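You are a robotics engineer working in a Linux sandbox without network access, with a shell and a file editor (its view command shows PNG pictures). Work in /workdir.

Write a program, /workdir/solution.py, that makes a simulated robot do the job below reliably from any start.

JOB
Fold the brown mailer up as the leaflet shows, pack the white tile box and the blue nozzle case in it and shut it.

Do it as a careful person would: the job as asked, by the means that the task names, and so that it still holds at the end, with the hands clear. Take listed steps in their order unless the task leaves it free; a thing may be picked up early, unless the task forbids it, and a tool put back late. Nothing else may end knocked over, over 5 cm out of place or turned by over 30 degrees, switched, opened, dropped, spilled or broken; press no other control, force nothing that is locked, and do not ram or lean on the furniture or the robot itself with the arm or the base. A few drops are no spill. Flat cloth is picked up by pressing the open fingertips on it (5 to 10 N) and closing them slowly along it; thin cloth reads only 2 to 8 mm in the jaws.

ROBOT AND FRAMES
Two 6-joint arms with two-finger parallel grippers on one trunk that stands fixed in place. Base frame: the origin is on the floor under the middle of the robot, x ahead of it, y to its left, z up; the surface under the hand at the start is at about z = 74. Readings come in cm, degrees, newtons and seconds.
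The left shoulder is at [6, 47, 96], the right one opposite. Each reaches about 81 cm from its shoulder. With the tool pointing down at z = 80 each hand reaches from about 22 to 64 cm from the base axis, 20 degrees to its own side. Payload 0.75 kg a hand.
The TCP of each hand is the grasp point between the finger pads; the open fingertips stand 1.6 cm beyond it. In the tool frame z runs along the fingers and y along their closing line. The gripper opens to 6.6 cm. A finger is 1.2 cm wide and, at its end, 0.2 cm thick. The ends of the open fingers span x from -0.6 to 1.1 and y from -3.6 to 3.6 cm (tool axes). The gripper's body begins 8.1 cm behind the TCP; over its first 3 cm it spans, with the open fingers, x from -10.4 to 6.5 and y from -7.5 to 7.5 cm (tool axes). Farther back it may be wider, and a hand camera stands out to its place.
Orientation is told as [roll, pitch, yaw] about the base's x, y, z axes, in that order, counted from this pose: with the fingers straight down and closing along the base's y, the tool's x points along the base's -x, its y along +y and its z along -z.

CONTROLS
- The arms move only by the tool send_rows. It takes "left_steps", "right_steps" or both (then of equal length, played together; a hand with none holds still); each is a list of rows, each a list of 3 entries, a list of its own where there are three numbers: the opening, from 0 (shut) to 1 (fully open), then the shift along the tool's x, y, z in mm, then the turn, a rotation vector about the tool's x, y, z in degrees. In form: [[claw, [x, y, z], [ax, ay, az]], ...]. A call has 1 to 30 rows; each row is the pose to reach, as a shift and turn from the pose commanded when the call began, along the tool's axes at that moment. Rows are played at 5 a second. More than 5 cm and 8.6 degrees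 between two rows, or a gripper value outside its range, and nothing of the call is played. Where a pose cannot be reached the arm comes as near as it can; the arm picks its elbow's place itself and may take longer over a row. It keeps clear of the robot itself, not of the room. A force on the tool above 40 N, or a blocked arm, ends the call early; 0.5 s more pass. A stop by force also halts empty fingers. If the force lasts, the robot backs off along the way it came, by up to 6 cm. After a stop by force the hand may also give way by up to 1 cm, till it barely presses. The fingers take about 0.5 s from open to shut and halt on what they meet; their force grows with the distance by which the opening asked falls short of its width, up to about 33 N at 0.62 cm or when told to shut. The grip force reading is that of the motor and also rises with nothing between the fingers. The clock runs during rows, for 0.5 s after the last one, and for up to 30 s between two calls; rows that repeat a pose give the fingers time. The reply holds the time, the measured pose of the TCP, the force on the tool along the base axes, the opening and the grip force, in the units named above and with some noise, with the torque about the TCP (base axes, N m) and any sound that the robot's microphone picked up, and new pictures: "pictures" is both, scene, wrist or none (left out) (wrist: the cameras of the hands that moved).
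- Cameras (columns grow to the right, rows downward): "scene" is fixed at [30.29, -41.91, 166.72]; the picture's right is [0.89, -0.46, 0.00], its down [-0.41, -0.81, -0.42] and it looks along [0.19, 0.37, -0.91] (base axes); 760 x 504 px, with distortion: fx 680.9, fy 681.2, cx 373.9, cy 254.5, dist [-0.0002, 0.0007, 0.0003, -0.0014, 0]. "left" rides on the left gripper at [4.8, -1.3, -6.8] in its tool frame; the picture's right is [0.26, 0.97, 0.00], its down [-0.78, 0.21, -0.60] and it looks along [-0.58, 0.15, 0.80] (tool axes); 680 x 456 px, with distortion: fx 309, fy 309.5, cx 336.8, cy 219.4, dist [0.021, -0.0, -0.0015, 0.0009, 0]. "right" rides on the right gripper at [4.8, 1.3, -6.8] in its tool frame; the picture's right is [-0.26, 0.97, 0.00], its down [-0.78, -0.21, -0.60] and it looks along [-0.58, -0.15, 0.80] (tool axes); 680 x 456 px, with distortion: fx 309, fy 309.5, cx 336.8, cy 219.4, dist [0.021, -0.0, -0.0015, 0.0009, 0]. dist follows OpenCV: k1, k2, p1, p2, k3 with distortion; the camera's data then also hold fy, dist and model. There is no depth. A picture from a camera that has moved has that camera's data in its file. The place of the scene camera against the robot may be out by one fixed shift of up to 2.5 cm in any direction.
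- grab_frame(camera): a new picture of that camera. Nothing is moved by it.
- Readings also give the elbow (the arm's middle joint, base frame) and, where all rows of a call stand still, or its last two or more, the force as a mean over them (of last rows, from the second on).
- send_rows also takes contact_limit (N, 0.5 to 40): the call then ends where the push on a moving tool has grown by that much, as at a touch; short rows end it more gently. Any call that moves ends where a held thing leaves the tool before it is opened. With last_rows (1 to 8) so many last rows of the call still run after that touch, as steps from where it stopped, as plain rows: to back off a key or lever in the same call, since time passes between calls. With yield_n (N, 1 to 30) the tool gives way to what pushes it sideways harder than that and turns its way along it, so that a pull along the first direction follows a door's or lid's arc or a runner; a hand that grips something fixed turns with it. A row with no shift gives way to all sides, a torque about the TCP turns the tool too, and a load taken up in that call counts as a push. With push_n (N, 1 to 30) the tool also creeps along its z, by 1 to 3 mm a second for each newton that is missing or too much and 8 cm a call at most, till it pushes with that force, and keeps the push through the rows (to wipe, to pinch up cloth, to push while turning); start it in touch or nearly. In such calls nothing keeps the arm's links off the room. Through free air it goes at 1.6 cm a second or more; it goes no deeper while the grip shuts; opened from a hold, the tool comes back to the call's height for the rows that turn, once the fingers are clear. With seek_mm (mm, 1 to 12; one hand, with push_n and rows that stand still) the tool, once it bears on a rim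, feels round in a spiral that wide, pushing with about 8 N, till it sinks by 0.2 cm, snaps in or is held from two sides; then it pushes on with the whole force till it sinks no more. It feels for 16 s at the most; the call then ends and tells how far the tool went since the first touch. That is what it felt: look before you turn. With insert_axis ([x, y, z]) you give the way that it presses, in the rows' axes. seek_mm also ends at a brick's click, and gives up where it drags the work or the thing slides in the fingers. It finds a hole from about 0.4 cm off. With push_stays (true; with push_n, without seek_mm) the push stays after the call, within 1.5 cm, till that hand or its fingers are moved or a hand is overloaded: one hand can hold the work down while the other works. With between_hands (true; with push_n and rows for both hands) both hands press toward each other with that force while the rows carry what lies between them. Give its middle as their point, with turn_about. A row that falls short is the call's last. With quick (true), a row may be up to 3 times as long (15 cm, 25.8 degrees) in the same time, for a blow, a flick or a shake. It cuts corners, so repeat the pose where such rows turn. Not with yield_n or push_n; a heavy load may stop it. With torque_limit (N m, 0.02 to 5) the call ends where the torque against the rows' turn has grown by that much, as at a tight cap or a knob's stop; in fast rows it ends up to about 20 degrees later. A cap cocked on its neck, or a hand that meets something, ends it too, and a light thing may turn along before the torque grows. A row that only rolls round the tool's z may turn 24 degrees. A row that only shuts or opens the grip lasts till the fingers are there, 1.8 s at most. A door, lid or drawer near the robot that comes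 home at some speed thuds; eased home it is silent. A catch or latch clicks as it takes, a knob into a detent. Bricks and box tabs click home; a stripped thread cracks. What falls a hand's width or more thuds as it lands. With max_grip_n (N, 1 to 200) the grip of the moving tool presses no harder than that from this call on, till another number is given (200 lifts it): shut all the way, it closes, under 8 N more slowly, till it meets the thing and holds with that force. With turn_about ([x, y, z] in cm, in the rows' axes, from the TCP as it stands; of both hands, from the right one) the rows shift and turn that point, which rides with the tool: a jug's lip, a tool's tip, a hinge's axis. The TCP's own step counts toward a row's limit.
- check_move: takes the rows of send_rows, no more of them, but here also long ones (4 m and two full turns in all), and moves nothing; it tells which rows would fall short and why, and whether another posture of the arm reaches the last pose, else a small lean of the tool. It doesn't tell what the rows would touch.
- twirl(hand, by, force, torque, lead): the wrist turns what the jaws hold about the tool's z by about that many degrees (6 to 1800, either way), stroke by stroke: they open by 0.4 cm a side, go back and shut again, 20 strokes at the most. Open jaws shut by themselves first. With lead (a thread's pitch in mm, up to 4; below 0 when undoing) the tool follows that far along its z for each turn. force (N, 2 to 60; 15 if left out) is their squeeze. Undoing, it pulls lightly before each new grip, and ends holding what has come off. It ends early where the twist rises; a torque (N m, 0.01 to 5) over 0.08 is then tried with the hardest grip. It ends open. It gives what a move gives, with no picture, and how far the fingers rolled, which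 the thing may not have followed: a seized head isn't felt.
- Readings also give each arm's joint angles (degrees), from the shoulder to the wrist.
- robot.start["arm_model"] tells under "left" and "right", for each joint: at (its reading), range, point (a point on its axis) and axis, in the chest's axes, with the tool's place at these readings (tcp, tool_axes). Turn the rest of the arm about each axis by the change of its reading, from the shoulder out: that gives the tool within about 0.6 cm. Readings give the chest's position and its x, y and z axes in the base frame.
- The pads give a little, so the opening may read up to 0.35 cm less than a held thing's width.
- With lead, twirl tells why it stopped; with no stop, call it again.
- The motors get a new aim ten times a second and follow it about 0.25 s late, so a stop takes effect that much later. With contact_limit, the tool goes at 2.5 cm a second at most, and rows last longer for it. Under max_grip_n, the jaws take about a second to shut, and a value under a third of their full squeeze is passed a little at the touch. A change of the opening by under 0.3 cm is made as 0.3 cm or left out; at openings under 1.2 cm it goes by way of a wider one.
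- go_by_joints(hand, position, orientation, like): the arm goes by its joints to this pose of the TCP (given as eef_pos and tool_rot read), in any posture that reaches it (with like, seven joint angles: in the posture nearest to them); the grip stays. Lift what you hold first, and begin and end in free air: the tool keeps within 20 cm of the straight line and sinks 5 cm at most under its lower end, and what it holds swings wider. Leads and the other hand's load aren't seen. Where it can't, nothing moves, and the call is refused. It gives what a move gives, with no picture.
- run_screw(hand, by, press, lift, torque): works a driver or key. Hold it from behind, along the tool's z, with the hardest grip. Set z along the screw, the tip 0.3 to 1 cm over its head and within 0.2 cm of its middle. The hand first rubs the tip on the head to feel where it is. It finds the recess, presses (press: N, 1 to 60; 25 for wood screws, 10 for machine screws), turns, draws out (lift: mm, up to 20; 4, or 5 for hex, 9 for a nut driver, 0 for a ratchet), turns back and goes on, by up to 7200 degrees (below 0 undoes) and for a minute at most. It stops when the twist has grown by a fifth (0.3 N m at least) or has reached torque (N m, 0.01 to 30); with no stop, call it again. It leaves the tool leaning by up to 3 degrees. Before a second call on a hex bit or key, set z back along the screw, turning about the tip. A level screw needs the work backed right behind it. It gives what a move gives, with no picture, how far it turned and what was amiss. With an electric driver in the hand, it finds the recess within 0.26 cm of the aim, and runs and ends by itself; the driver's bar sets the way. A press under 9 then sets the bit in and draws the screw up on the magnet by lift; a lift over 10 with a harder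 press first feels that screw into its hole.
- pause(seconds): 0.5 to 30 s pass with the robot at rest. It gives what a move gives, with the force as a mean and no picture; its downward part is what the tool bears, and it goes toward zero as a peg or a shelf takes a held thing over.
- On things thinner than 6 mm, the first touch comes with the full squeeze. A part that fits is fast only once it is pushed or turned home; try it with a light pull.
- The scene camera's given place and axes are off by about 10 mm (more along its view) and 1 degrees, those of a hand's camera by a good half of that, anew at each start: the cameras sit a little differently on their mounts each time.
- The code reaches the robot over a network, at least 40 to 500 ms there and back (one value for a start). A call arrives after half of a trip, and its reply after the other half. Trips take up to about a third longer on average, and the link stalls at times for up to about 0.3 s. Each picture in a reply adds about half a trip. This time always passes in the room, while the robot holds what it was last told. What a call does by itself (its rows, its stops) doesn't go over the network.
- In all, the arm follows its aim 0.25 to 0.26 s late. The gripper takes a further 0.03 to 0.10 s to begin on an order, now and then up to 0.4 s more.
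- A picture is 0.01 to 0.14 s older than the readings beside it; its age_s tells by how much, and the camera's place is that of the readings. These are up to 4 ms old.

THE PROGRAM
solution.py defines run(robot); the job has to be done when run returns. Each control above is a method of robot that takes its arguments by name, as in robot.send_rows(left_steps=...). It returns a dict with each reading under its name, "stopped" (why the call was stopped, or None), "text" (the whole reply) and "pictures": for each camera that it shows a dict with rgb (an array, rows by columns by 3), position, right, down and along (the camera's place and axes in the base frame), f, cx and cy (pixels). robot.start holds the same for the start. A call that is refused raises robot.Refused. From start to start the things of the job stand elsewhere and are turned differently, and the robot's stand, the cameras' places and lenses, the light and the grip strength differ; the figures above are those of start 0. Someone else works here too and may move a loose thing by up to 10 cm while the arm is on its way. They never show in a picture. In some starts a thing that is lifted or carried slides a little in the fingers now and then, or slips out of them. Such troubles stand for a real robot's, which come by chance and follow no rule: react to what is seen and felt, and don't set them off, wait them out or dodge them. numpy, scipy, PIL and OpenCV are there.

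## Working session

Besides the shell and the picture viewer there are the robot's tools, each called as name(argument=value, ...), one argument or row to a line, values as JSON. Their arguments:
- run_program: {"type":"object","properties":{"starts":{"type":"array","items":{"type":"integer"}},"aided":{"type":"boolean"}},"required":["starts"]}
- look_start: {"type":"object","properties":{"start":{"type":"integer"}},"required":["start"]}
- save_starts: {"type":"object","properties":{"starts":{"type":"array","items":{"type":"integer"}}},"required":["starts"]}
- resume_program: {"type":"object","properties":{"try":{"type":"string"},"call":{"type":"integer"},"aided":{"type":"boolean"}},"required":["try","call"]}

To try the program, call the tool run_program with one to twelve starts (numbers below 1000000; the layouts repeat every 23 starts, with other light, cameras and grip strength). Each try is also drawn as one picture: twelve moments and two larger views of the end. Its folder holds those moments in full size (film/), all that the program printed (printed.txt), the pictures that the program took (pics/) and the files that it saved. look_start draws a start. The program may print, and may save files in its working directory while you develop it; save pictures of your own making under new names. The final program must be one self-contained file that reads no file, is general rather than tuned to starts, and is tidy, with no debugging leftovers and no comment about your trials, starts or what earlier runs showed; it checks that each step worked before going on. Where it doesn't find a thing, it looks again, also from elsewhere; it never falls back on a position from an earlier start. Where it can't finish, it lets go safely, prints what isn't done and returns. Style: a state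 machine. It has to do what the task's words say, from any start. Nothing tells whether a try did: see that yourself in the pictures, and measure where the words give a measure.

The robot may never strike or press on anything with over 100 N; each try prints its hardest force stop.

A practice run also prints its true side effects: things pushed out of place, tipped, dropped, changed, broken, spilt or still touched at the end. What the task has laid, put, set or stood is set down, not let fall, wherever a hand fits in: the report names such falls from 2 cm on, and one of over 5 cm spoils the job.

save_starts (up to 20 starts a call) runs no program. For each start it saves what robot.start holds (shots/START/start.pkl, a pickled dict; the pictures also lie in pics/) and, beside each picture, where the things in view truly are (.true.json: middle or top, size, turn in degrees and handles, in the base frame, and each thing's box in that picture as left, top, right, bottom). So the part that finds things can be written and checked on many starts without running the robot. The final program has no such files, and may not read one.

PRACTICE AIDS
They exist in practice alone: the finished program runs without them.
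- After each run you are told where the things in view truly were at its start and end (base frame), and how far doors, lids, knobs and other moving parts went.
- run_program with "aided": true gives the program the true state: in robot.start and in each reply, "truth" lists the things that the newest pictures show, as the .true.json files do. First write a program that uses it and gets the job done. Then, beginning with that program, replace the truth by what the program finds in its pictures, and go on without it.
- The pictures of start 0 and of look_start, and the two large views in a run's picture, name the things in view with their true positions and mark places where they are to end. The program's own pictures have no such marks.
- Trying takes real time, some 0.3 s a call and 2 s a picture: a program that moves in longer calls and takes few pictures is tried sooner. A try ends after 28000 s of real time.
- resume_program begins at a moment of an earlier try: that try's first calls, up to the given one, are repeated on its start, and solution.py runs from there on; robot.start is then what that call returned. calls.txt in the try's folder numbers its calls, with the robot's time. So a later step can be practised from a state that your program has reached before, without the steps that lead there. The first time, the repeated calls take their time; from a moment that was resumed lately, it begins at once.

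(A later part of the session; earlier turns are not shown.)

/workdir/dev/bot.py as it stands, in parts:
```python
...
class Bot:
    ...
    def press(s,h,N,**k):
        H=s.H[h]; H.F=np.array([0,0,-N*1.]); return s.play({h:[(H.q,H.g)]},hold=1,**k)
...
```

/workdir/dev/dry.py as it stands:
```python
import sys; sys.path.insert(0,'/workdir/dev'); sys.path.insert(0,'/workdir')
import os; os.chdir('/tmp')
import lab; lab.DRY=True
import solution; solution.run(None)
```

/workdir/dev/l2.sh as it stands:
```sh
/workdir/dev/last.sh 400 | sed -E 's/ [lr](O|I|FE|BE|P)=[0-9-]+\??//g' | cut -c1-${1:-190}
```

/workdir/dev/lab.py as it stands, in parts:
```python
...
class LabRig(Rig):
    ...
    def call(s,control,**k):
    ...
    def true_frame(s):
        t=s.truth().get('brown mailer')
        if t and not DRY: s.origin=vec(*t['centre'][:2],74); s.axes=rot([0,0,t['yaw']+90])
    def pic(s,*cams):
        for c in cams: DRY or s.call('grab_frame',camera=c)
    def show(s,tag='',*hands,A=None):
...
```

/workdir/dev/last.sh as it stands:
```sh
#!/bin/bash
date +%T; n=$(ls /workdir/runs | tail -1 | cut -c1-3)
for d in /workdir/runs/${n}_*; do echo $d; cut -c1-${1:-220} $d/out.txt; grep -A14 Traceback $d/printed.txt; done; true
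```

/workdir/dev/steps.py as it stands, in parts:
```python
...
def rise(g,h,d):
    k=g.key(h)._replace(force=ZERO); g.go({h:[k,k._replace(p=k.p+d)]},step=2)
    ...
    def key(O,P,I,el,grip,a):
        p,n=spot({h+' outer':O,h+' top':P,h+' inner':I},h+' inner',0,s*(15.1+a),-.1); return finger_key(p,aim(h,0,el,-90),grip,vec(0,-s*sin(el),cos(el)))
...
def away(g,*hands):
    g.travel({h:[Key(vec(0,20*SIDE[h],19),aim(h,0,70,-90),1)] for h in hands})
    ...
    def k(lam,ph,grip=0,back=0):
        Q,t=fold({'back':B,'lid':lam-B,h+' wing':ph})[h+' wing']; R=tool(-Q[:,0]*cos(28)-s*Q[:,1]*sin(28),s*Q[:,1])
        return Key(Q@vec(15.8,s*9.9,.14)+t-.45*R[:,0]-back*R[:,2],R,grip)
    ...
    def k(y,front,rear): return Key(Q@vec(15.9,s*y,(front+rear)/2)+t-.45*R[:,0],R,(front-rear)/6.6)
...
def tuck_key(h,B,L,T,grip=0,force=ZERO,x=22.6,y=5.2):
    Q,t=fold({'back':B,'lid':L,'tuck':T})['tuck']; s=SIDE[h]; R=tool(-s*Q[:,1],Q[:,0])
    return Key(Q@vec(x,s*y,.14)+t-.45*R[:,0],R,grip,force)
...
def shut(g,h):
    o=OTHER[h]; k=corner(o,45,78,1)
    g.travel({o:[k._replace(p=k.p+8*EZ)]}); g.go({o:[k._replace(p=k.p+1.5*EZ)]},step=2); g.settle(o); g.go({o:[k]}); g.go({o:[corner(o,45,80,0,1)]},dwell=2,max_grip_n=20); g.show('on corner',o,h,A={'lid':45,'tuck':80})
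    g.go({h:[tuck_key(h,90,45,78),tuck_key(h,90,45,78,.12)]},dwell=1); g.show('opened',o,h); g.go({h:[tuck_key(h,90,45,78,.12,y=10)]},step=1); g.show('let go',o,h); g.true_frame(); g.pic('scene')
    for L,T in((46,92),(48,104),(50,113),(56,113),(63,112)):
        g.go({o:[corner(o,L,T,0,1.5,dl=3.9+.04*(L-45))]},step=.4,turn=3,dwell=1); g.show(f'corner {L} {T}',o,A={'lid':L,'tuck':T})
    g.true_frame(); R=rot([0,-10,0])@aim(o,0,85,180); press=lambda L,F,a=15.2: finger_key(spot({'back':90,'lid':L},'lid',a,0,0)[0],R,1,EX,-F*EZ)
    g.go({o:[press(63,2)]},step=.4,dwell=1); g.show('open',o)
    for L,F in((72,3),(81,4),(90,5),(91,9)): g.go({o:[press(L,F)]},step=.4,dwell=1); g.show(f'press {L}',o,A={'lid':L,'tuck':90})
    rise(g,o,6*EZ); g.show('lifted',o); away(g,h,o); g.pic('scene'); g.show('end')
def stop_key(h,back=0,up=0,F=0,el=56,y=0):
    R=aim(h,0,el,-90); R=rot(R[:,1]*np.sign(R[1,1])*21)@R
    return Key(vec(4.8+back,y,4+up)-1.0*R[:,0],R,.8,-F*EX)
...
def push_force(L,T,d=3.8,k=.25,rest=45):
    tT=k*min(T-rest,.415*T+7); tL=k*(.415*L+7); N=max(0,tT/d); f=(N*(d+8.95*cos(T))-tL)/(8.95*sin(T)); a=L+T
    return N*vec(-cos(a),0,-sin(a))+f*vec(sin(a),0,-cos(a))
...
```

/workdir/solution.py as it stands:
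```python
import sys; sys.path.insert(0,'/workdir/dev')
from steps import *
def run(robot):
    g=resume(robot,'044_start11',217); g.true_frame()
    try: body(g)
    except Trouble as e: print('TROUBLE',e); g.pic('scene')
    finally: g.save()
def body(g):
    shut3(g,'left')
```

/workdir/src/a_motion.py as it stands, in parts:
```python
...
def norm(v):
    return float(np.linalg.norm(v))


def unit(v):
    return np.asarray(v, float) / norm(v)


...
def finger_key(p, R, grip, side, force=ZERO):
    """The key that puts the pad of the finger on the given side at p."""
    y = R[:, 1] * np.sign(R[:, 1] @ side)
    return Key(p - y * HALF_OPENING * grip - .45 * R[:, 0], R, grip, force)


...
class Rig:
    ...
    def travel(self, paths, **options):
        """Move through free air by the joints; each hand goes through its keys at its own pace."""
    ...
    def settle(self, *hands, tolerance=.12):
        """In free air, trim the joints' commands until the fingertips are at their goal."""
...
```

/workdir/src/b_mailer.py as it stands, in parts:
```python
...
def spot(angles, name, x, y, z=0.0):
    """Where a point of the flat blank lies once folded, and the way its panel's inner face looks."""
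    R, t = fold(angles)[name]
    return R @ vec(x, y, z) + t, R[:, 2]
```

resume_program(
  try="044_start11",
  call=217,
  aided=true,
)

```text
start 11: the program ran to its end; ended at 549 s after 26 calls; force stops 0; side effects: none; picture: runs/046_start11/film.png
truly, at the start (base frame, cm): brown mailer middle [32.0, 5.1, 74.1], turned -94.0 degrees; white tile box middle [40.5, 28.8, 74.8], turned -66.0 degrees; brown mailer inside top [32.4, 5.1, 74.3], turned -94.0 degrees; blue nozzle case middle [42.2, -24.0, 74.9], turned -121.0 degrees; brown mailer right inner wall middle [30.8, -13.0, 74.1], turned to -0.0 degrees (shut 90.0, open 0.0); brown mailer right wall top middle [31.0, -9.7, 74.1], turned to -0.0 degrees (shut 90.0, open 0.0); brown mailer left inner wall middle [33.2, 23.1, 74.1], turned to -0.0 degrees (shut 90.0, open 0.0); brown mailer right outer wall middle [31.2, -6.3, 74.1], turned to -0.0 degrees (shut 90.0, open 0.0); brown mailer right back ear middle [38.9, -5.4, 74.1], turned to 0.0 degrees (shut 90.0, open 0.0); brown mailer left wall top middle [33.0, 19.8, 74.1], turned to -0.0 degrees (shut 90.0, open 0.0); brown mailer left back ear middle [40.2, 14.6, 74.1], turned to 0.0 degrees (shut 90.0, open 0.0); brown mailer left outer wall middle [32.8, 16.5, 74.1], turned to -0.0 degrees (shut 90.0, open 0.0); brown mailer right front ear middle [23.8, -4.4, 74.1], turned to -0.0 degrees (shut 90.0, open 0.0); brown mailer left lid wing middle [47.8, 13.5, 74.1], turned to 0.0 degrees (shut 90.0, open 0.0); brown mailer right lid wing middle [46.5, -5.3, 74.1], turned to 0.0 degrees (shut 90.0, open 0.0); brown mailer back wall middle [39.7, 4.6, 74.1], turned to -0.0 degrees (shut 90.0, open 0.0)
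truly, at the end (base frame, cm): brown mailer middle [37.0, 0.3, 74.1], turned -107.0 degrees; white tile box middle [37.5, 3.0, 75.1], turned -16.0 degrees; blue nozzle case middle [36.0, -2.4, 75.2], turned 164.0 degrees; brown mailer right lid wing middle [35.6, -6.7, 83.3], turned to 91.9 degrees (shut 90.0, open 0.0); brown mailer left lid wing middle [39.7, 6.9, 83.3], turned to 92.2 degrees (shut 90.0, open 0.0); brown mailer right wall top middle [34.7, -7.4, 80.3], turned to 87.1 degrees (shut 90.0, open 0.0); brown mailer left wall top middle [39.3, 8.0, 80.3], turned to 87.4 degrees (shut 90.0, open 0.0); brown mailer tuck flap middle [35.0, 0.9, 88.5], turned to 58.5 degrees (shut 90.0, open 0.0); brown mailer right outer wall middle [34.6, -7.7, 77.2], turned to 89.5 degrees (shut 90.0, open 0.0); brown mailer right inner wall middle [34.8, -7.0, 77.3], turned to 92.2 degrees (shut 90.0, open 0.0); brown mailer left outer wall middle [39.4, 8.3, 77.2], turned to 89.5 degrees (shut 90.0, open 0.0); brown mailer right back ear middle [37.2, -8.1, 77.0], turned to 89.4 degrees (shut 90.0, open 0.0); brown mailer left front ear middle [36.8, 8.7, 77.0], turned to 89.4 degrees (shut 90.0, open 0.0); brown mailer left inner wall middle [39.2, 7.6, 77.3], turned to 91.9 degrees (shut 90.0, open 0.0); brown mailer left back ear middle [41.8, 7.2, 77.0], turned to 89.4 degrees (shut 90.0, open 0.0); brown mailer lid middle [39.5, -0.4, 84.3], turned to 25.6 degrees (shut 90.0, open 0.0)
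truly, parts that move: brown mailer right inner wall turns from 90 (shut) to 0 (open) degrees: -0 at the start, -0 to 92.2 on the way, 92.2 at the end; brown mailer right wall top turns from 90 (shut) to 0 (open) degrees: -0 at the start, -0 to 87.2 on the way, 87.1 at the end; brown mailer left inner wall turns from 90 (shut) to 0 (open) degrees: -0 at the start, -0 to 91.9 on the way, 91.9 at the end; brown mailer right outer wall turns from 90 (shut) to 0 (open) degrees: -0 at the start, -0 to 89.6 on the way, 89.5 at the end; brown mailer right back ear turns from 90 (shut) to 0 (open) degrees: 0 at the start, 0 to 89.4 on the way, 89.4 at the end; brown mailer left wall top turns from 90 (shut) to 0 (open) degrees: -0 at the start, -0 to 88.4 on the way, 87.4 at the end; brown mailer left back ear turns from 90 (shut) to 0 (open) degrees: 0 at the start, 0 to 89.4 on the way, 89.4 at the end; brown mailer left outer wall turns from 90 (shut) to 0 (open) degrees: -0 at the start, -0 to 89.9 on the way, 89.5 at the end
```

```bash
cd /workdir && dev/l2.sh 200
```

```text
14:26:07
/workdir/runs/046_start11
#220 stop t=496.9 |r[5.6 0.2 3.2] d[-0.1 -0.  -0.5] F[17 12 -7] w5.3 |l[-4.4  5.6 11. ] d[-0.6  0.  -0.4] F[-1  1  5] w0.2 |box[36.1, -1.4] 0 t2 F=90? B=91 L=49 lW=92 T=74 rW=92
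#221 tuck 45 95 t=498.9 |r[5.8 0.3 3.5] d[ 0.1  0.1 -0.2] F[ 2 -2 -3] w5.3 |l[-2.9  5.1 10.8] d[ 0.4 -0.1  0.1] F[-9  4  9] w0.2 |box[36.3, -1.9] 0 F=90? B=91 L=45 lW=92 T=93 rW=92
#222 tuck 46 104 t=500.6 |r[6.  0.2 3.6] d[ 0.3 -0.  -0.1] F[ 3 -1 -3] w5.3 |l[-2.8  5.  10.1] d[ 0.2 -0.2 -0.2] F[-12   5   7] w0.2 |box[36.5, -2.1] -2 F=90 B=90 L=50 lW=92 T=96 rW=92
#223 tuck 47 112 t=502.3 |r[6.2 0.1 3.6] d[ 0.5 -0.1 -0.1] F[10  3 -4] w5.3 |l[-2.8  5.1  9.6] d[-0.  -0.1 -0.4] F[-12   4   7] w0.23 |box[36.8, -2.2] -3 t2 F=90 B=90 L=53 lW=90 T=98 rW=92
#224 tuck 48 118 t=503.9 |r[ 6.5 -0.   3.9] d[ 0.8 -0.2  0.2] F[14  4 -3] w5.3 |l[-2.5  5.   9.4] d[ 0.1 -0.2 -0.5] F[-13   4   6] w0.27 |box[37.1, -2.4] -5 t4 F=90 B=90 L=55 lW=89 T=100 rW=92
#225 tuck 53 118 t=505.4 |r[ 6.6 -0.1  3.8] d[ 0.9 -0.3  0.1] F[21  9 -4] w5.3 |l[-2.6  5.1  9. ] d[ 0.3 -0.1 -0.2] F[-12   4   7] w0.31 |box[37.3, -2.4] -6 t5 F=91 B=90 L=58 lW=88 T=100 rW=92
#226 tuck 58 116 t=506.9 |r[ 6.6 -0.1  3.9] d[ 0.9 -0.3  0.2] F[16  6 -4] w5.3 |l[-2.7  5.1  8.7] d[ 0.5 -0.1  0.1] F[-12   6  10] w0.35 |box[37.4, -2.5] -7 t6 F=91 B=91 L=59 lW=88 T=100 rW=92
#227 tuck 62 113 t=508.4 |r[ 6.6 -0.1  3.9] d[ 0.8 -0.3  0.2] F[13  5 -2] w5.3 |l[-3.1  5.1  8.3] d[ 0.4 -0.1  0.3] F[-10   5  12] w0.31 |box[37.4, -2.5] -6 t8 F=91 B=91 L=61 lW=88 T=99 rW=92
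#228 rest t=510.0 |r[6.2 0.2 3.9] d[ 0.5 -0.   0.1] F[-1 -1 -2] w5.3 |l[-4.1  5.1  8.1] d[-0.3 -0.1  0. ] F[ 5 -4 -2] w0.2 |box[36.9, -2.1] -3 t8 F=91 B=91 L=63 lW=92 T=96 rW=92
#232 on lid t=518.3 |r[-1.2 -0.5  9.3] d[-0.3 -0.2 -0.1] F[3 0 5] w0.0 |l[-5.2  5.7  8.1] d[-0.4 -0.1  0. ] F[ 2 -2  0] w0.2 |box[36.9, -2.0] -2 t8 F=91 B=91 L=63 lW=93 T=95 rW=92
#233 opened t=520.0 |r[-0.7 -0.8  9.2] d[ 0.2 -0.4 -0.2] F[ 2 -1  6] w0.0 |l[-4.4  5.2  8. ] d[-0.3 -0.  -0. ] F[-9  7  9] w0.78 |box[36.9, -2.9] -6 F=91 B=91 L=62 lW=92 T=84 rW=92
#234 out t=522.1 |r[-1.6 -0.3  9.2] d[-0.7  0.1 -0.2] F[1 0 4] w0.0 |l[-4.7  8.8  8.5] d[-0.6 -0.4 -0.1] F[  4  -6 -12] w0.78 |box[35.7, 0.5] -11 F=91 B=91? L=58 lW=92 T=91 rW=92
#235 press 70 t=525.0 |r[ 0.5 -0.9  9. ] d[ 1.7 -0.6  0.4] F[  1 -10   9] w0.0 |box[35.9, 0.9] -11 F=91 B=91 L=59 lW=92 T=91 rW=92
#236 press 80 t=526.8 |r[ 0.8 -0.5  8.7] d[ 2.3 -0.2  1.2] F[ 7 -1 14] w0.0 |box[35.9, 0.9] -11 F=91 B=91 L=59 lW=92 T=90 rW=92
#237 press 90 t=528.5 |r[ 1.  -0.3  8.5] d[ 2.6 -0.   2.1] F[ 5 -4 20] w0.0 |box[35.9, 0.9] -11 F=91 B=91 L=60 lW=92 T=88 rW=92
#238 press 91 t=529.8 |r[ 0.9 -0.4  8.4] d[ 2.5 -0.1  2. ] F[ 0 -9 25] w0.0 |box[35.8, 0.9] -11 F=91 B=91 L=62 lW=92 T=85 rW=92
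#239 lifted t=531.7 |r[-1.8 -0.3 12.5] d[-0.1  0.1  0.2] F[ 1  1 -7] w0.0 |box[35.8, 0.9] -11 F=91 B=91 L=61 lW=92 T=90 rW=92
#241 end t=536.7 |box[37.0, 0.3] -17 F=91 B=91? L=26 lW=92 T=58 rW=92
#243 later t=548.2 |box[37.0, 0.3] -17 F=91 B=91? L=26 lW=92 T=58 rW=92
```

```bash
cd /workdir && cat >> dev/steps.py <<'EOF'
def span(o,L,T,d=4.1,w=6.55,F=ZERO,gap=0,y=0,el=68):
    A={'back':90,'lid':L,'tuck':T}; p,n=spot(A,'tuck',19.7+d,y,-gap); c=spot(A,'lid',19.7,y,0)[0]; u=unit(spot(A,'lid',10.75,y,0)[0]-c)
    b=(p-c)@u; q=c+u*(b+np.sqrt(w*w-norm(p-c)**2+b*b)); c=q-p
    R=rot([0,-np.degrees(np.arctan2(c[2],c[0])),0])@aim(o,0,el,180); return Key((p+q)/2-.45*R[:,0]+.15*EZ,R,w/6.6,F)
def shut4(g,h):
    o=OTHER[h]; s=SIDE[h]; g.go({h:[tuck_key(h,90,42,88,0,vec(.7,0,-2))]},dwell=1); g.show('tuck',h,A={'lid':46,'tuck':78}); g.true_frame(); k=span(o,46,78,gap=.7)
    g.travel({o:[k._replace(p=k.p+8*EZ)]}); g.go({o:[k._replace(p=k.p+1.2*EZ)]},step=2); g.settle(o); g.go({o:[k._replace(force=vec(-1,0,-1.5))]},dwell=1); g.show('on lid',o,h)
    for L,T,c,gap in((47,88,5,.4),(48,96,8,0),(48,98,8,-.1)):
        g.go({h:[tuck_key(h,90,L-1,T+c,0,vec(2,0,-.5))],o:[span(o,L,T,gap=gap,F=vec(-1.3,0,-2))]},step=.4,turn=4,dwell=1); g.show(f'both {L} {T}',o,h,A={'lid':L,'tuck':T})
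    g.go({h:[tuck_key(h,90,48,98,.08)],o:[span(o,48,99,F=vec(0,0,-2.5))]},dwell=2); g.show('opened',o,h); g.go({h:[tuck_key(h,90,48,98,.08,y=10)]},step=.8); g.show('let go',o,h); g.true_frame(); g.pic('scene')
    for L,T,w in((48,107,6.4),(49,116,6.1),(54,118,5.8),(59,116,5.6)):
        g.go({o:[span(o,L,T,w=w,F=-2.5*EZ,d=min(4.1,4.1-.08*(L-52)))]},step=.4,turn=3,dwell=1); g.show(f'corner {L} {T}',o,A={'lid':L,'tuck':T})
    for L,T,d,w in((65,110,2.5,5.4),(72,102,1.3,4.4)):
        g.go({o:[span(o,L,T,w=w,F=-3*EZ,d=d,gap=.5)]},step=.4,turn=3,dwell=1); g.show(f'corner {L} {T}',o,A={'lid':L,'tuck':T})
    g.true_frame(); R=g.key(o).R; press=lambda L,F,a: finger_key(spot({'back':90,'lid':L},'lid',10.75+a,0,0)[0]+.15*EZ,R,1,EX,-F*EZ)
    for L,F,a in((73,3,5.2),(81,4,6),(90,5,6.4),(91,10,6.4)): g.go({o:[press(L,F,a)]},step=.4,dwell=1); g.show(f'press {L}',o,A={'lid':L,'tuck':90})
    rise(g,o,6*EZ); g.show('lifted',o); away(g,h,o); g.pic('scene'); g.show('end'); g.call('pause',seconds=10); g.pic('scene'); g.show('later')
EOF
sed -i 's/shut3(g/shut4(g/' solution.py && python3 dev/dry.py | cut -c1-330
```

```text
tuck t=1 apart=23.2 | l [-3.2  5.2 11.3] q[  38   43  119  131   79 -118] tip+/T=-0.0 tip-/T=-0.4 f+/L=0.6 f+/T=-0.1 f+/lW=-0.0 f-/L=0.6 f-/T=-0.4
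on lid t=8 apart=4.9 | r [-2.4 -0.4 10.5] q[ 52  31  87  24  49 127] tip+/L=0.1 | l [-3.2  5.2 11.3] q[  38   43  119  131   79 -118] tip+/T=-0.0 tip-/T=-0.4 f+/L=0.6 f+/T=-0.1 f+/lW=-0.0 f-/L=0.6 f-/T=-0.4
both 47 88 t=9 apart=4.8 | r [-1.9 -0.4  9.7] q[ 53  31  89  21  44 128] tip+/L=0.1 tip-/T=0.4 | l [-3.4  5.2 10.6] q[  38   44  119  131   79 -127] tip+/T=0.0 tip-/T=-0.4 f+/T=0.0 f+/lW=0.0 f-/T=-0.4
both 48 96 t=11 apart=4.7 | r [-1.3 -0.4  8.9] q[ 52  32  88  21  43 128] tip+/L=0.1 tip-/T=-0.1 f-/T=0.6 | l [-3.1  5.2 10.2] q[  38   45  118  131   79 -139] tip+/T=0.2 tip-/T=-0.4 f+/T=0.2 f+/lW=-0.7 f-/T=-0.6 f-/lW=0.6
both 48 98 t=12 apart=4.7 | r [-1.1 -0.4  8.7] q[ 52  33  88  21  43 127] tip+/L=0.1 tip-/T=-0.2 f-/T=0.4 | l [-3.   5.2 10.2] q[  37   45  118  131   79 -141] tip+/T=0.2 tip-/T=-0.4 f+/T=0.2 f+/lW=-0.7 f-/T=-0.6 f-/lW=0.5
opened t=14 apart=4.7 | r [-1.1 -0.4  8.7] q[ 52  33  88  21  43 127] tip+/L=0.1 tip-/T=-0.1 f-/T=0.4 | l [-3.4  5.2 10.2] q[  38   45  118  131   79 -135] tip+/T=0.2 tip-/T=0.1 f+/T=0.2 f+/lW=-0.7 f-/T=0.1
let go t=16 apart=9.5 | r [-1.1 -0.4  8.7] q[ 52  33  88  21  43 127] tip+/L=0.1 tip-/T=-0.1 f-/T=0.4 | l [-3.4 10.  10.2] q[  31   43  124  125   83 -138] 
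corner 48 107 t=17 apart=9.5 | r [-0.7 -0.4  8.4] q[ 52  33  87  21  43 127] tip+/L=0.1 tip-/T=-0.1 f-/T=0.3
corner 49 116 t=19 apart=9.5 | r [-0.3 -0.4  8.1] q[ 51  34  87  21  42 126] tip+/L=0.0 tip-/T=-0.1 f-/T=0.2
corner 54 118 t=20 apart=9.6 | r [-0.4 -0.4  7.8] q[ 53  32  90  16  36 129] tip+/L=0.0 tip-/T=-0.1 f-/T=0.1
corner 59 116 t=21 apart=9.6 | r [-0.7 -0.4  7.6] q[ 54  32  93  13  33 132] tip+/L=0.1 tip-/T=-0.1 f-/L=0.5 f-/T=0.1
corner 65 110 t=23 apart=9.6 | r [-1.6 -0.4  7.8] q[ 55  31  94  14  34 132] tip+/L=0.0 tip-/T=0.4 f-/T=0.6
corner 72 102 t=24 apart=9.6 | r [-2.4 -0.4  7.9] q[ 55  31  93  17  35 130] tip+/L=0.0 tip-/T=0.4 f-/T=0.5
press 73 t=26 apart=10.0 | r [-3.6 -0.4  7.7] q[ 56  30  95  17  34 132] tip+/L=0.0
press 81 t=28 apart=9.7 | r [-4.6 -0.4  7.2] q[ 57  30  97  17  32 132] tip+/L=0.0
press 90 t=29 apart=9.2 | r [-5.  -0.4  6.2] q[ 58  30  98  17  31 132] tip+/L=0.0
press 91 t=30 apart=9.1 | r [-5.1 -0.4  6.1] q[ 58  31  98  17  31 132] tip+/L=0.0
lifted t=32 apart=9.9 | r [-5.1 -0.4 12.1] q[ 58  24  95  14  39 136] 
end t=37 apart=32.4
later t=37 apart=32.4
```

resume_program(
  try="044_start11",
  call=217,
  aided=true,
)

```text
start 11: the program ran to its end; ended at 550 s after 28 calls; force stops 0; side effects: none; picture: runs/047_start11/film.png
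truly, at the start (base frame, cm): brown mailer middle [32.0, 5.1, 74.1], turned -94.0 degrees; white tile box middle [40.5, 28.8, 74.8], turned -66.0 degrees; brown mailer inside top [32.4, 5.1, 74.3], turned -94.0 degrees; blue nozzle case middle [42.2, -24.0, 74.9], turned -121.0 degrees; brown mailer right inner wall middle [30.8, -13.0, 74.1], turned to -0.0 degrees (shut 90.0, open 0.0); brown mailer right wall top middle [31.0, -9.7, 74.1], turned to -0.0 degrees (shut 90.0, open 0.0); brown mailer left inner wall middle [33.2, 23.1, 74.1], turned to -0.0 degrees (shut 90.0, open 0.0); brown mailer right outer wall middle [31.2, -6.3, 74.1], turned to -0.0 degrees (shut 90.0, open 0.0); brown mailer right back ear middle [38.9, -5.4, 74.1], turned to 0.0 degrees (shut 90.0, open 0.0); brown mailer left wall top middle [33.0, 19.8, 74.1], turned to -0.0 degrees (shut 90.0, open 0.0); brown mailer left back ear middle [40.2, 14.6, 74.1], turned to 0.0 degrees (shut 90.0, open 0.0); brown mailer left outer wall middle [32.8, 16.5, 74.1], turned to -0.0 degrees (shut 90.0, open 0.0); brown mailer right front ear middle [23.8, -4.4, 74.1], turned to -0.0 degrees (shut 90.0, open 0.0); brown mailer left lid wing middle [47.8, 13.5, 74.1], turned to 0.0 degrees (shut 90.0, open 0.0); brown mailer right lid wing middle [46.5, -5.3, 74.1], turned to 0.0 degrees (shut 90.0, open 0.0); brown mailer back wall middle [39.7, 4.6, 74.1], turned to -0.0 degrees (shut 90.0, open 0.0)
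truly, at the end (base frame, cm): brown mailer middle [38.8, 3.0, 74.1], turned -93.0 degrees; white tile box middle [38.6, 6.1, 75.1], turned -3.0 degrees; blue nozzle case middle [38.1, -0.4, 75.2], turned 175.0 degrees; brown mailer right lid wing middle [38.9, -4.2, 83.1], turned to 91.9 degrees (shut 90.0, open 0.0); brown mailer right wall top middle [38.4, -5.0, 80.3], turned to 87.1 degrees (shut 90.0, open 0.0); brown mailer left lid wing middle [39.6, 10.1, 83.1], turned to 92.3 degrees (shut 90.0, open 0.0); brown mailer left wall top middle [39.1, 11.0, 80.3], turned to 88.3 degrees (shut 90.0, open 0.0); brown mailer tuck flap middle [36.4, 3.1, 88.5], turned to 53.3 degrees (shut 90.0, open 0.0); brown mailer right outer wall middle [38.4, -5.4, 77.2], turned to 89.5 degrees (shut 90.0, open 0.0); brown mailer right back ear middle [41.0, -5.1, 77.0], turned to 89.4 degrees (shut 90.0, open 0.0); brown mailer right inner wall middle [38.4, -4.6, 77.3], turned to 92.2 degrees (shut 90.0, open 0.0); brown mailer lid middle [41.2, 2.9, 84.2], turned to 28.2 degrees (shut 90.0, open 0.0); brown mailer left outer wall middle [39.2, 11.3, 77.2], turned to 89.5 degrees (shut 90.0, open 0.0); brown mailer left front ear middle [36.5, 11.1, 77.0], turned to 89.4 degrees (shut 90.0, open 0.0); brown mailer left inner wall middle [39.1, 10.6, 77.3], turned to 91.0 degrees (shut 90.0, open 0.0); brown mailer back wall middle [43.4, 2.8, 77.2], turned to 90.7 degrees (shut 90.0, open 0.0)
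truly, parts that move: brown mailer right inner wall turns from 90 (shut) to 0 (open) degrees: -0 at the start, -0 to 92.2 on the way, 92.2 at the end; brown mailer right wall top turns from 90 (shut) to 0 (open) degrees: -0 at the start, -0 to 87.2 on the way, 87.1 at the end; brown mailer left inner wall turns from 90 (shut) to 0 (open) degrees: -0 at the start, -0 to 91 on the way, 91 at the end; brown mailer right outer wall turns from 90 (shut) to 0 (open) degrees: -0 at the start, -0 to 89.6 on the way, 89.5 at the end; brown mailer right back ear turns from 90 (shut) to 0 (open) degrees: 0 at the start, 0 to 89.4 on the way, 89.4 at the end; brown mailer left wall top turns from 90 (shut) to 0 (open) degrees: -0 at the start, -0 to 88.4 on the way, 88.3 at the end; brown mailer left back ear turns from 90 (shut) to 0 (open) degrees: 0 at the start, 0 to 0 on the way, 0 at the end; brown mailer left outer wall turns from 90 (shut) to 0 (open) degrees: -0 at the start, -0 to 89.6 on the way, 89.5 at the end
```

```bash
cd /workdir && dev/l2.sh 200
```

```text
14:32:43
/workdir/runs/047_start11
#218 tuck t=492.3 |l[-3.   5.3 11. ] d[ 0.2  0.1 -0.3] F[-6  5  6] w0.2 |box[36.7, -1.8] -1 t1 F=90 B=91 L=48 lW=92 T=80 rW=92
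#224 on lid t=503.1 |r[-2.7 -0.2 10.5] d[-0.3  0.2  0. ] F[2 1 6] w6.59 |l[-3.6  5.5 10.9] d[ 0.3  0.1 -0.4] F[-4  3  4] w0.2 |box[36.8, -1.8] -1 F=90 B=91 L=48 lW=92 T=80 rW=92
#225 both 47 88 t=504.8 |r[-1.9 -0.3  9.8] d[0.  0.2 0.1] F[8 5 7] w6.59 |l[-2.9  5.4 10. ] d[ 0.6  0.2 -0.6] F[-9  8  4] w0.2 |box[37.7, -2.1] -1 F=90 B=91 L=52 lW=92 T=83 rW=92
#226 both 48 96 t=506.8 |r[-1.4 -0.1  9.5] d[-0.2  0.3  0.6] F[ 0 -2 12] w6.59 |l[-2.2  5.5  9.7] d[ 0.9  0.3 -0.5] F[-7  3  2] w0.2 |box[38.0, -2.0] -2 F=90 B=91 L=53 lW=92 T=95 rW=92
#227 both 48 98 t=508.1 |r[-1.2  0.   9.4] d[-0.1  0.4  0.7] F[-6 -9  6] w6.59 |l[-2.1  5.5  9.7] d[ 0.9  0.3 -0.5] F[-7  3  2] w0.2 |box[38.1, -1.9] -2 F=90 B=91 L=53 lW=92 T=96 rW=92
#228 opened t=510.4 |r[-1.  -0.4  9. ] d[0.1 0.  0.2] F[1 0 4] w6.59 |l[-3.3  5.3  9.6] d[ 0.   0.1 -0.6] F[  6  -3 -10] w0.55 |box[38.0, -1.9] 0 F=90 B=91 L=57 lW=92 T=74 rW=92
#229 let go t=512.5 |r[-1.5  0.   9. ] d[-0.4  0.4  0.3] F[-2  2  4] w6.59 |l[-3.7  9.8 10.2] d[-0.4 -0.2 -0. ] F[  6  -7 -13] w0.55 |box[37.2, 2.1] 1 F=90 B=91? L=53 lW=92 T=80 rW=92
#231 corner 48 107 t=516.2 |r[ 0.2 -1.2  8.7] d[ 0.9 -0.8  0.3] F[-10 -15   8] w6.59 |box[38.9, 3.8] 6 t1 F=90 B=91? L=55 lW=94 T=83 rW=92
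#232 corner 49 116 t=517.7 |r[ 0.5 -0.9  8.7] d[ 0.8 -0.4  0.6] F[ -7 -13  13] w6.2 |box[39.2, 4.1] 7 t1 F=90 B=91? L=55 lW=94 T=85 rW=92
#233 corner 54 118 t=519.2 |r[ 0.4 -0.8  8.6] d[ 0.8 -0.4  0.8] F[6 4 8] w5.97 |box[39.4, 4.5] 6 t3 F=90 B=91? L=58 lW=98 T=86 rW=92
#234 corner 59 116 t=521.1 |r[ 0.2 -0.9  8.6] d[ 0.9 -0.4  0.9] F[6 4 7] w5.77 |box[39.3, 4.6] 7 t4 F=90 B=91? L=60 lW=100 T=86 rW=92
#235 corner 65 110 t=522.9 |r[-0.2 -1.   8.6] d[ 1.4 -0.6  0.8] F[8 7 5] w5.66 |box[38.9, 4.5] 7 t5 F=90 B=91? L=61 lW=103 T=84 rW=92
#236 corner 72 102 t=524.6 |r[-0.8 -1.2  9. ] d[ 1.7 -0.8  1.1] F[5 0 4] w4.56 |box[38.6, 4.4] 8 t6 F=90 B=91? L=63 lW=107 T=82 rW=92
#237 press 73 t=526.9 |r[-1.9 -1.3  8.4] d[ 1.8 -1.3  0.7] F[-11 -18  12] w6.59 |box[39.4, 5.0] 5 t4 F=90 B=91 L=64 lW=109 T=70 rW=92
#238 press 81 t=528.7 |r[-2.1 -1.5  8.4] d[ 2.5 -1.5  1.2] F[10  3  9] w6.59 |box[39.2, 4.9] 5 t5 F=90 B=91 L=65 lW=110 T=70 rW=92
#239 press 90 t=530.4 |r[-2.1 -1.4  8.2] d[ 2.9 -1.4  2. ] F[ 1 -9 25] w6.59 |box[39.2, 5.0] 5 t5 F=90 B=91 L=66 lW=111 T=70 rW=92
#240 press 91 t=531.7 |r[-2.1 -1.4  8.2] d[ 2.9 -1.4  2.1] F[-10 -19  30] w6.59 |box[39.2, 5.0] 5 t5 F=90 B=91 L=66 lW=111 T=70 rW=92
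#241 lifted t=533.6 |r[-5.   0.4 12. ] d[ 0.   0.4 -0.1] F[ 1  2 -7] w6.59 |box[38.2, 3.3] 0 t4 F=90 B=91 L=57 lW=102 T=70 rW=92
#243 end t=538.2 |box[38.8, 3.0] -3 F=90? B=91 L=28 lW=92 T=53 rW=92
#245 later t=549.7 |box[38.8, 3.0] -3 F=90? B=91 L=28 lW=92 T=53 rW=92
```

```bash
cd /workdir && cat >> dev/steps.py <<'EOF'
def guide2(h,L,T,d=4.6,off=0,F=ZERO,y=.8,lean=12,el=66,grip=1):
    p,n=spot({'back':90,'lid':L,'tuck':T},'tuck',19.7+d,y*SIDE[h],-off); R=rot([0,-lean,0])@aim(h,0,el,180)
    return finger_key(p+.2*EZ,R,grip,-EX,F)
def shut5(g,h):
    o=OTHER[h]; S=lambda *a,**k: stop_key(o,*a,y=-.6*SIDE[h],**k)
    g.travel({o:[S(3,9)]}); g.go({o:[S(1.2)]},step=2); g.go({o:[S()]},dwell=1); g.show('stop',o,h,A={'lid':45,'tuck':80}); g.true_frame()
    g.go({h:[tuck_key(h,90,42,102,0,2.3*EX-1.5*EZ)],o:[S(F=1.8)]},dwell=1); g.show('tuck 102',o,h,A={'lid':44,'tuck':94})
    g.go({h:[tuck_key(h,90,22,55),tuck_key(h,90,18,52,.25)],o:[S()]},dwell=1); g.go({h:[tuck_key(h,90,16,52,.25,y=11)]},step=1.5); g.show('let go',o,h,A={'lid':12,'tuck':52}); g.true_frame()
    L,T=g.A['lid'],g.A['tuck']; k=guide2(h,L,T,off=2.5)
    g.travel({h:[k._replace(p=k.p+9*SIDE[h]*EY+2*EZ),k]}); L,T=g.A['lid'],g.A['tuck']; g.go({h:[guide2(h,L,T,off=.6)]},step=1.5); g.settle(h); g.show('above',o,h); g.pic('scene')
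    for L,T in((22,54),(31,58),(38,63),(43,70),(46,78),(48,88),(49,98),(50,108),(51,116)):
        F=push_force(L,T,d=4.6,rest=48)*[.5,1,.5]; g.go({h:[guide2(h,L,T,F=F,d=4.6-max(0,T-100)*.03)],o:[S(F=.8*F[0])]},step=.4,dwell=1); g.show(f'guide {L} {T}',h,o,A={'lid':L,'tuck':T})
    for L,T,d,w in((55,117,4,.92),(59,116,3.5,.82),(64,112,2.8,.7),(70,108,1.9,.6)):
        g.go({h:[guide2(h,L,T,F=F*(L<62)-2*EZ,d=d,grip=w,lean=8)],o:[S(F=.8*F[0]*(L<62))]},step=.4,dwell=1); g.show(f'down {L} {T}',h,o,A={'lid':L,'tuck':T})
    g.true_frame(); R=g.key(h).R; press=lambda L,F,a: finger_key(spot({'back':90,'lid':L},'lid',10.75+a,0,0)[0]+.2*EZ,R,.9,EX,-F*EZ)
    for L,F,a in((72,3,4.8),(80,4,5.8),(90,5,6.4),(91,10,6.4)): g.go({h:[press(L,F,a)],o:[S()]},step=.4,dwell=1); g.show(f'press {L}',h,o,A={'lid':L,'tuck':90})
    rise(g,h,6*EZ); g.show('lifted',h); g.go({o:[S(2),S(3,9)]},step=2); away(g,h,o); g.pic('scene'); g.show('end'); g.call('pause',seconds=10); g.pic('scene'); g.show('later')
EOF
sed -i 's/shut4(g/shut5(g/' solution.py && python3 dev/dry.py | sed -E 's/\| r \[5.*//' | cut -c1-250
```

```text
stop t=5 apart=10.4 | r [ 5.7 -0.4  3.7] q[38 55 62 43 65 10] tip+/B=0.1 tip+/L=0.4 tip-/B=0.1 f+/B=0.5 f+/L=0.5 f-/B=0.3 | l [-3.8  5.6 11.4] q[  39   42  122  134   79 -117] tip+/T=-0.4 tip-/T=0.1 f+/T=0.3 f-/T=0.3
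tuck 102 t=7 apart=9.2 | r [ 5.7 -0.4  3.7] q[38 55 62 43 65 10] tip+/B=0.1 tip+/L=0.4 tip-/B=0.1 f+/B=0.5 f+/L=0.5 f-/B=0.3 | l [-2.8  5.2 10.9] q[  37   44  118  130   79 -131] tip+/T=0.1 tip-/T=-0.5 f+/T=0.1 f+/lW=-0.7 f-/T=-0.6
let go t=12 apart=12.3 | r [ 5.7 -0.4  3.7] q[38 55 62 43 65 10] tip+/B=0.1 tip+/L=0.2 tip-/B=0.1 f+/B=0.5 f+/L=0.4 f-/B=0.3 cam/L=-0.8 cam/rW=0.4 | l [-0.1 11.  15.8] q[ 27  34 123 119  79 -49] 
above t=19 apart=2.3 | r [ 5.7 -0.4  3.7] q[38 55 62 43 65 10] tip+/B=0.1 tip+/L=0.2 tip-/B=0.1 f+/B=0.5 f+/L=0.4 f-/B=0.3 cam/L=-0.8 cam/rW=0.4 | l [ 2.2  1.2 18.4] q[ 53  26  80  10  47 136] 
guide 22 54 t=21 apart=2.8 | l [ 0.1  1.2 16.5] q[ 55  25  86  10  43 138] tip+/T=0.0 | r [ 5.7 -0.4  3.7] q[38 55 62 43 65 10] tip+/B=0.1 tip+/L=0.3 tip-/B=0.1 f+/B=0.5 f+/L=0.5 f-/B=0.3 cam/L=0.2
guide 31 58 t=24 apart=4.0 | l [-1.3  1.2 14.8] q[ 56  25  89   9  39 139] tip+/T=0.1 | r [ 5.7 -0.4  3.7] q[38 55 62 43 65 10] tip+/B=0.1 tip+/L=0.3 tip-/B=0.1 f+/B=0.5 f+/L=0.5 f-/B=0.3
guide 38 63 t=26 apart=4.2 | l [-2.1  1.2 13.3] q[ 57  25  92   9  36 140] tip+/T=0.1 | r [ 5.7 -0.4  3.7] q[38 55 62 43 65 10] tip+/B=0.1 tip+/L=0.3 tip-/B=0.1 f+/B=0.5 f+/L=0.5 f-/B=0.3
guide 43 70 t=27 apart=4.2 | l [-2.5  1.2 11.8] q[ 57  26  93   9  33 140] tip+/T=0.0 | r [ 5.7 -0.4  3.7] q[38 55 62 43 65 10] tip+/B=0.1 tip+/L=0.3 tip-/B=0.1 f+/B=0.5 f+/L=0.5 f-/B=0.3
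guide 46 78 t=29 apart=4.3 | l [-2.4  1.2 10.7] q[ 57  27  94   9  32 140] tip+/T=-0.0 | r [ 5.7 -0.4  3.7] q[38 55 62 43 65 10] tip+/B=0.1 tip+/L=0.3 tip-/B=0.1 f+/B=0.5 f+/L=0.5 f-/B=0.3
guide 48 88 t=31 apart=4.2 | l [-2.   1.2  9.7] q[ 57  29  94  10  31 139] tip+/T=-0.0 | r [ 5.7 -0.4  3.7] q[38 55 62 43 65 10] tip+/B=0.1 tip+/L=0.3 tip-/B=0.1 f+/B=0.5 f+/L=0.5 f-/B=0.3
guide 49 98 t=32 apart=3.5 | l [-1.5  1.2  9. ] q[ 56  30  93  10  30 138] tip+/T=-0.1 | r [ 5.7 -0.4  3.7] q[38 55 62 43 65 10] tip+/B=0.1 tip+/L=0.3 tip-/B=0.1 f+/B=0.5 f+/L=0.5 f-/B=0.3
guide 50 108 t=34 apart=2.7 | l [-0.7  1.2  8.7] q[ 56  31  92  11  30 137] tip+/T=-0.1 f+/T=0.5 | r [ 5.7 -0.4  3.7] q[38 55 62 43 65 10] tip+/B=0.1 tip+/L=0.3 tip-/B=0.1 f+/B=0.5 f+/L=0.5 f-/B=0.3
guide 51 116 t=35 apart=2.1 | l [-0.1  1.2  8.6] q[ 55  32  91  11  31 136] tip+/T=-0.1 f+/T=0.3 | r [ 5.7 -0.4  3.7] q[38 55 62 43 65 10] tip+/B=0.1 tip+/L=0.3 tip-/B=0.1 f+/B=0.5 f+/L=0.5 f-/B=0.3
down 55 117 t=37 apart=2.3 | l [-0.4  1.2  7.9] q[ 54  33  90  17  34 131] tip+/T=-0.1 tip-/L=0.5 f+/T=0.2 | r [ 5.7 -0.4  3.7] q[38 55 62 43 65 10] tip+/B=0.1 tip+/L=0.3 tip-/B=0.1 f+/B=0.5 f+/L=0.5 f-/B=0.3
down 59 116 t=38 apart=3.0 | l [-0.8  1.2  7.8] q[ 54  33  90  17  33 132] tip+/T=-0.1 tip-/L=0.1 f+/T=0.1 | r [ 5.7 -0.4  3.7] q[38 55 62 43 65 10] tip+/B=0.1 tip+/L=0.3 tip-/B=0.1 f+/B=0.5 f+/L=0.5 f-/B=0.3
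down 64 112 t=39 apart=3.5 | l [-1.4  1.2  7.7] q[ 55  32  91  17  32 133] tip+/T=-0.1 tip-/L=-0.1 f+/L=0.5 f+/T=0.1 | r [ 5.7 -0.4  3.7] q[38 55 62 43 65 10] tip+/B=0.1 tip+/L=0.4 tip-/B=0.1 f+/B=0.5 f+/L=0.5 f-/B=0.3
down 70 108 t=41 apart=3.7 | l [-2.   1.2  7.7] q[ 55  32  92  16  32 133] tip+/L=0.3 tip+/T=-0.1 tip-/L=-0.0 f+/L=0.2 f+/T=0.0 | r [ 5.7 -0.4  3.7] q[38 55 62 43 65 10] tip+/B=0.1 tip+/L=0.4 tip-/B=0.1 f+/B=0.5 f+/L=0.6 f-/B=0.3
press 72 t=42 apart=3.8 | l [-2.8  0.4  7.5] q[ 57  32  92  15  31 135] tip-/L=0.1 | r [ 5.7 -0.4  3.7] q[38 55 62 43 65 10] tip+/B=0.1 tip+/L=0.4 tip-/B=0.1 f+/B=0.5 f+/L=0.6 f-/B=0.3
press 80 t=44 apart=4.5 | l [-4.   0.4  7. ] q[ 58  32  94  15  30 137] tip-/L=0.1 | r [ 5.7 -0.4  3.7] q[38 55 62 43 65 10] tip+/B=0.1 tip+/L=0.4 tip-/B=0.1 f+/B=0.5 f+/L=0.6 f-/B=0.3
press 90 t=46 apart=4.9 | l [-4.7  0.4  6. ] q[ 59  33  95  15  28 137] tip-/L=0.1 | r [ 5.7 -0.4  3.7] q[38 55 62 43 65 10] tip+/B=0.1 tip+/L=0.4 tip-/B=0.1 f+/B=0.5 f-/B=0.3
press 91 t=47 apart=4.9 | l [-4.7  0.4  5.9] q[ 59  33  95  15  28 137] tip-/L=0.1 | r [ 5.7 -0.4  3.7] q[38 55 62 43 65 10] tip+/B=0.1 tip+/L=0.4 tip-/B=0.1 f+/B=0.5 f-/B=0.3
lifted t=49 apart=5.1 | l [-4.7  0.4 11.9] q[ 59  27  92  13  36 140] 
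end t=54 apart=32.4
later t=55 apart=32.4
```

resume_program(
  try="044_start11",
  call=217,
  aided=true,
)

```text
start 11: the program ran to its end; ended at 568 s after 35 calls; force stops 0; side effects: none; picture: runs/048_start11/film.png
truly, at the start (base frame, cm): brown mailer middle [32.0, 5.1, 74.1], turned -94.0 degrees; white tile box middle [40.5, 28.8, 74.8], turned -66.0 degrees; brown mailer inside top [32.4, 5.1, 74.3], turned -94.0 degrees; blue nozzle case middle [42.2, -24.0, 74.9], turned -121.0 degrees; brown mailer right inner wall middle [30.8, -13.0, 74.1], turned to -0.0 degrees (shut 90.0, open 0.0); brown mailer right wall top middle [31.0, -9.7, 74.1], turned to -0.0 degrees (shut 90.0, open 0.0); brown mailer left inner wall middle [33.2, 23.1, 74.1], turned to -0.0 degrees (shut 90.0, open 0.0); brown mailer right outer wall middle [31.2, -6.3, 74.1], turned to -0.0 degrees (shut 90.0, open 0.0); brown mailer right back ear middle [38.9, -5.4, 74.1], turned to 0.0 degrees (shut 90.0, open 0.0); brown mailer left wall top middle [33.0, 19.8, 74.1], turned to -0.0 degrees (shut 90.0, open 0.0); brown mailer left back ear middle [40.2, 14.6, 74.1], turned to 0.0 degrees (shut 90.0, open 0.0); brown mailer left outer wall middle [32.8, 16.5, 74.1], turned to -0.0 degrees (shut 90.0, open 0.0); brown mailer right front ear middle [23.8, -4.4, 74.1], turned to -0.0 degrees (shut 90.0, open 0.0); brown mailer left lid wing middle [47.8, 13.5, 74.1], turned to 0.0 degrees (shut 90.0, open 0.0); brown mailer right lid wing middle [46.5, -5.3, 74.1], turned to 0.0 degrees (shut 90.0, open 0.0); brown mailer back wall middle [39.7, 4.6, 74.1], turned to -0.0 degrees (shut 90.0, open 0.0)
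truly, at the end (base frame, cm): brown mailer middle [31.9, -1.7, 74.1], turned -90.0 degrees; white tile box middle [32.3, 1.1, 75.1], turned 0.0 degrees; brown mailer inside top [32.3, -1.7, 74.3], turned -90.0 degrees; blue nozzle case middle [32.4, -4.3, 75.2], turned -179.0 degrees; brown mailer right lid wing middle [32.1, -8.8, 82.5], turned to 91.9 degrees (shut 90.0, open 0.0); brown mailer left lid wing middle [32.1, 5.4, 82.5], turned to 92.0 degrees (shut 90.0, open 0.0); brown mailer right wall top middle [31.9, -9.7, 80.3], turned to 87.2 degrees (shut 90.0, open 0.0); brown mailer left wall top middle [31.9, 6.3, 80.3], turned to 88.4 degrees (shut 90.0, open 0.0); brown mailer right outer wall middle [31.9, -10.1, 77.2], turned to 89.5 degrees (shut 90.0, open 0.0); brown mailer left outer wall middle [31.9, 6.6, 77.2], turned to 89.5 degrees (shut 90.0, open 0.0); brown mailer right back ear middle [34.5, -9.7, 77.0], turned to 89.4 degrees (shut 90.0, open 0.0); brown mailer right inner wall middle [31.9, -9.4, 77.3], turned to 92.1 degrees (shut 90.0, open 0.0); brown mailer left inner wall middle [31.9, 5.9, 77.3], turned to 91.0 degrees (shut 90.0, open 0.0); brown mailer left front ear middle [29.3, 6.3, 77.1], turned to 89.4 degrees (shut 90.0, open 0.0); brown mailer tuck flap middle [28.7, -1.7, 86.3], turned to 79.0 degrees (shut 90.0, open 0.0); brown mailer lid middle [33.8, -1.7, 83.9], turned to 35.9 degrees (shut 90.0, open 0.0)
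truly, parts that move: brown mailer right inner wall turns from 90 (shut) to 0 (open) degrees: -0 at the start, -0 to 92.1 on the way, 92.1 at the end; brown mailer right wall top turns from 90 (shut) to 0 (open) degrees: -0 at the start, -0 to 87.2 on the way, 87.2 at the end; brown mailer left inner wall turns from 90 (shut) to 0 (open) degrees: -0 at the start, -0 to 91 on the way, 91 at the end; brown mailer right outer wall turns from 90 (shut) to 0 (open) degrees: -0 at the start, -0 to 89.5 on the way, 89.5 at the end; brown mailer right back ear turns from 90 (shut) to 0 (open) degrees: 0 at the start, 0 to 89.4 on the way, 89.4 at the end; brown mailer left wall top turns from 90 (shut) to 0 (open) degrees: -0 at the start, -0 to 88.4 on the way, 88.4 at the end; brown mailer left back ear turns from 90 (shut) to 0 (open) degrees: 0 at the start, 0 to 0 on the way, 0 at the end; brown mailer left outer wall turns from 90 (shut) to 0 (open) degrees: -0 at the start, -0 to 89.5 on the way, 89.5 at the end
```

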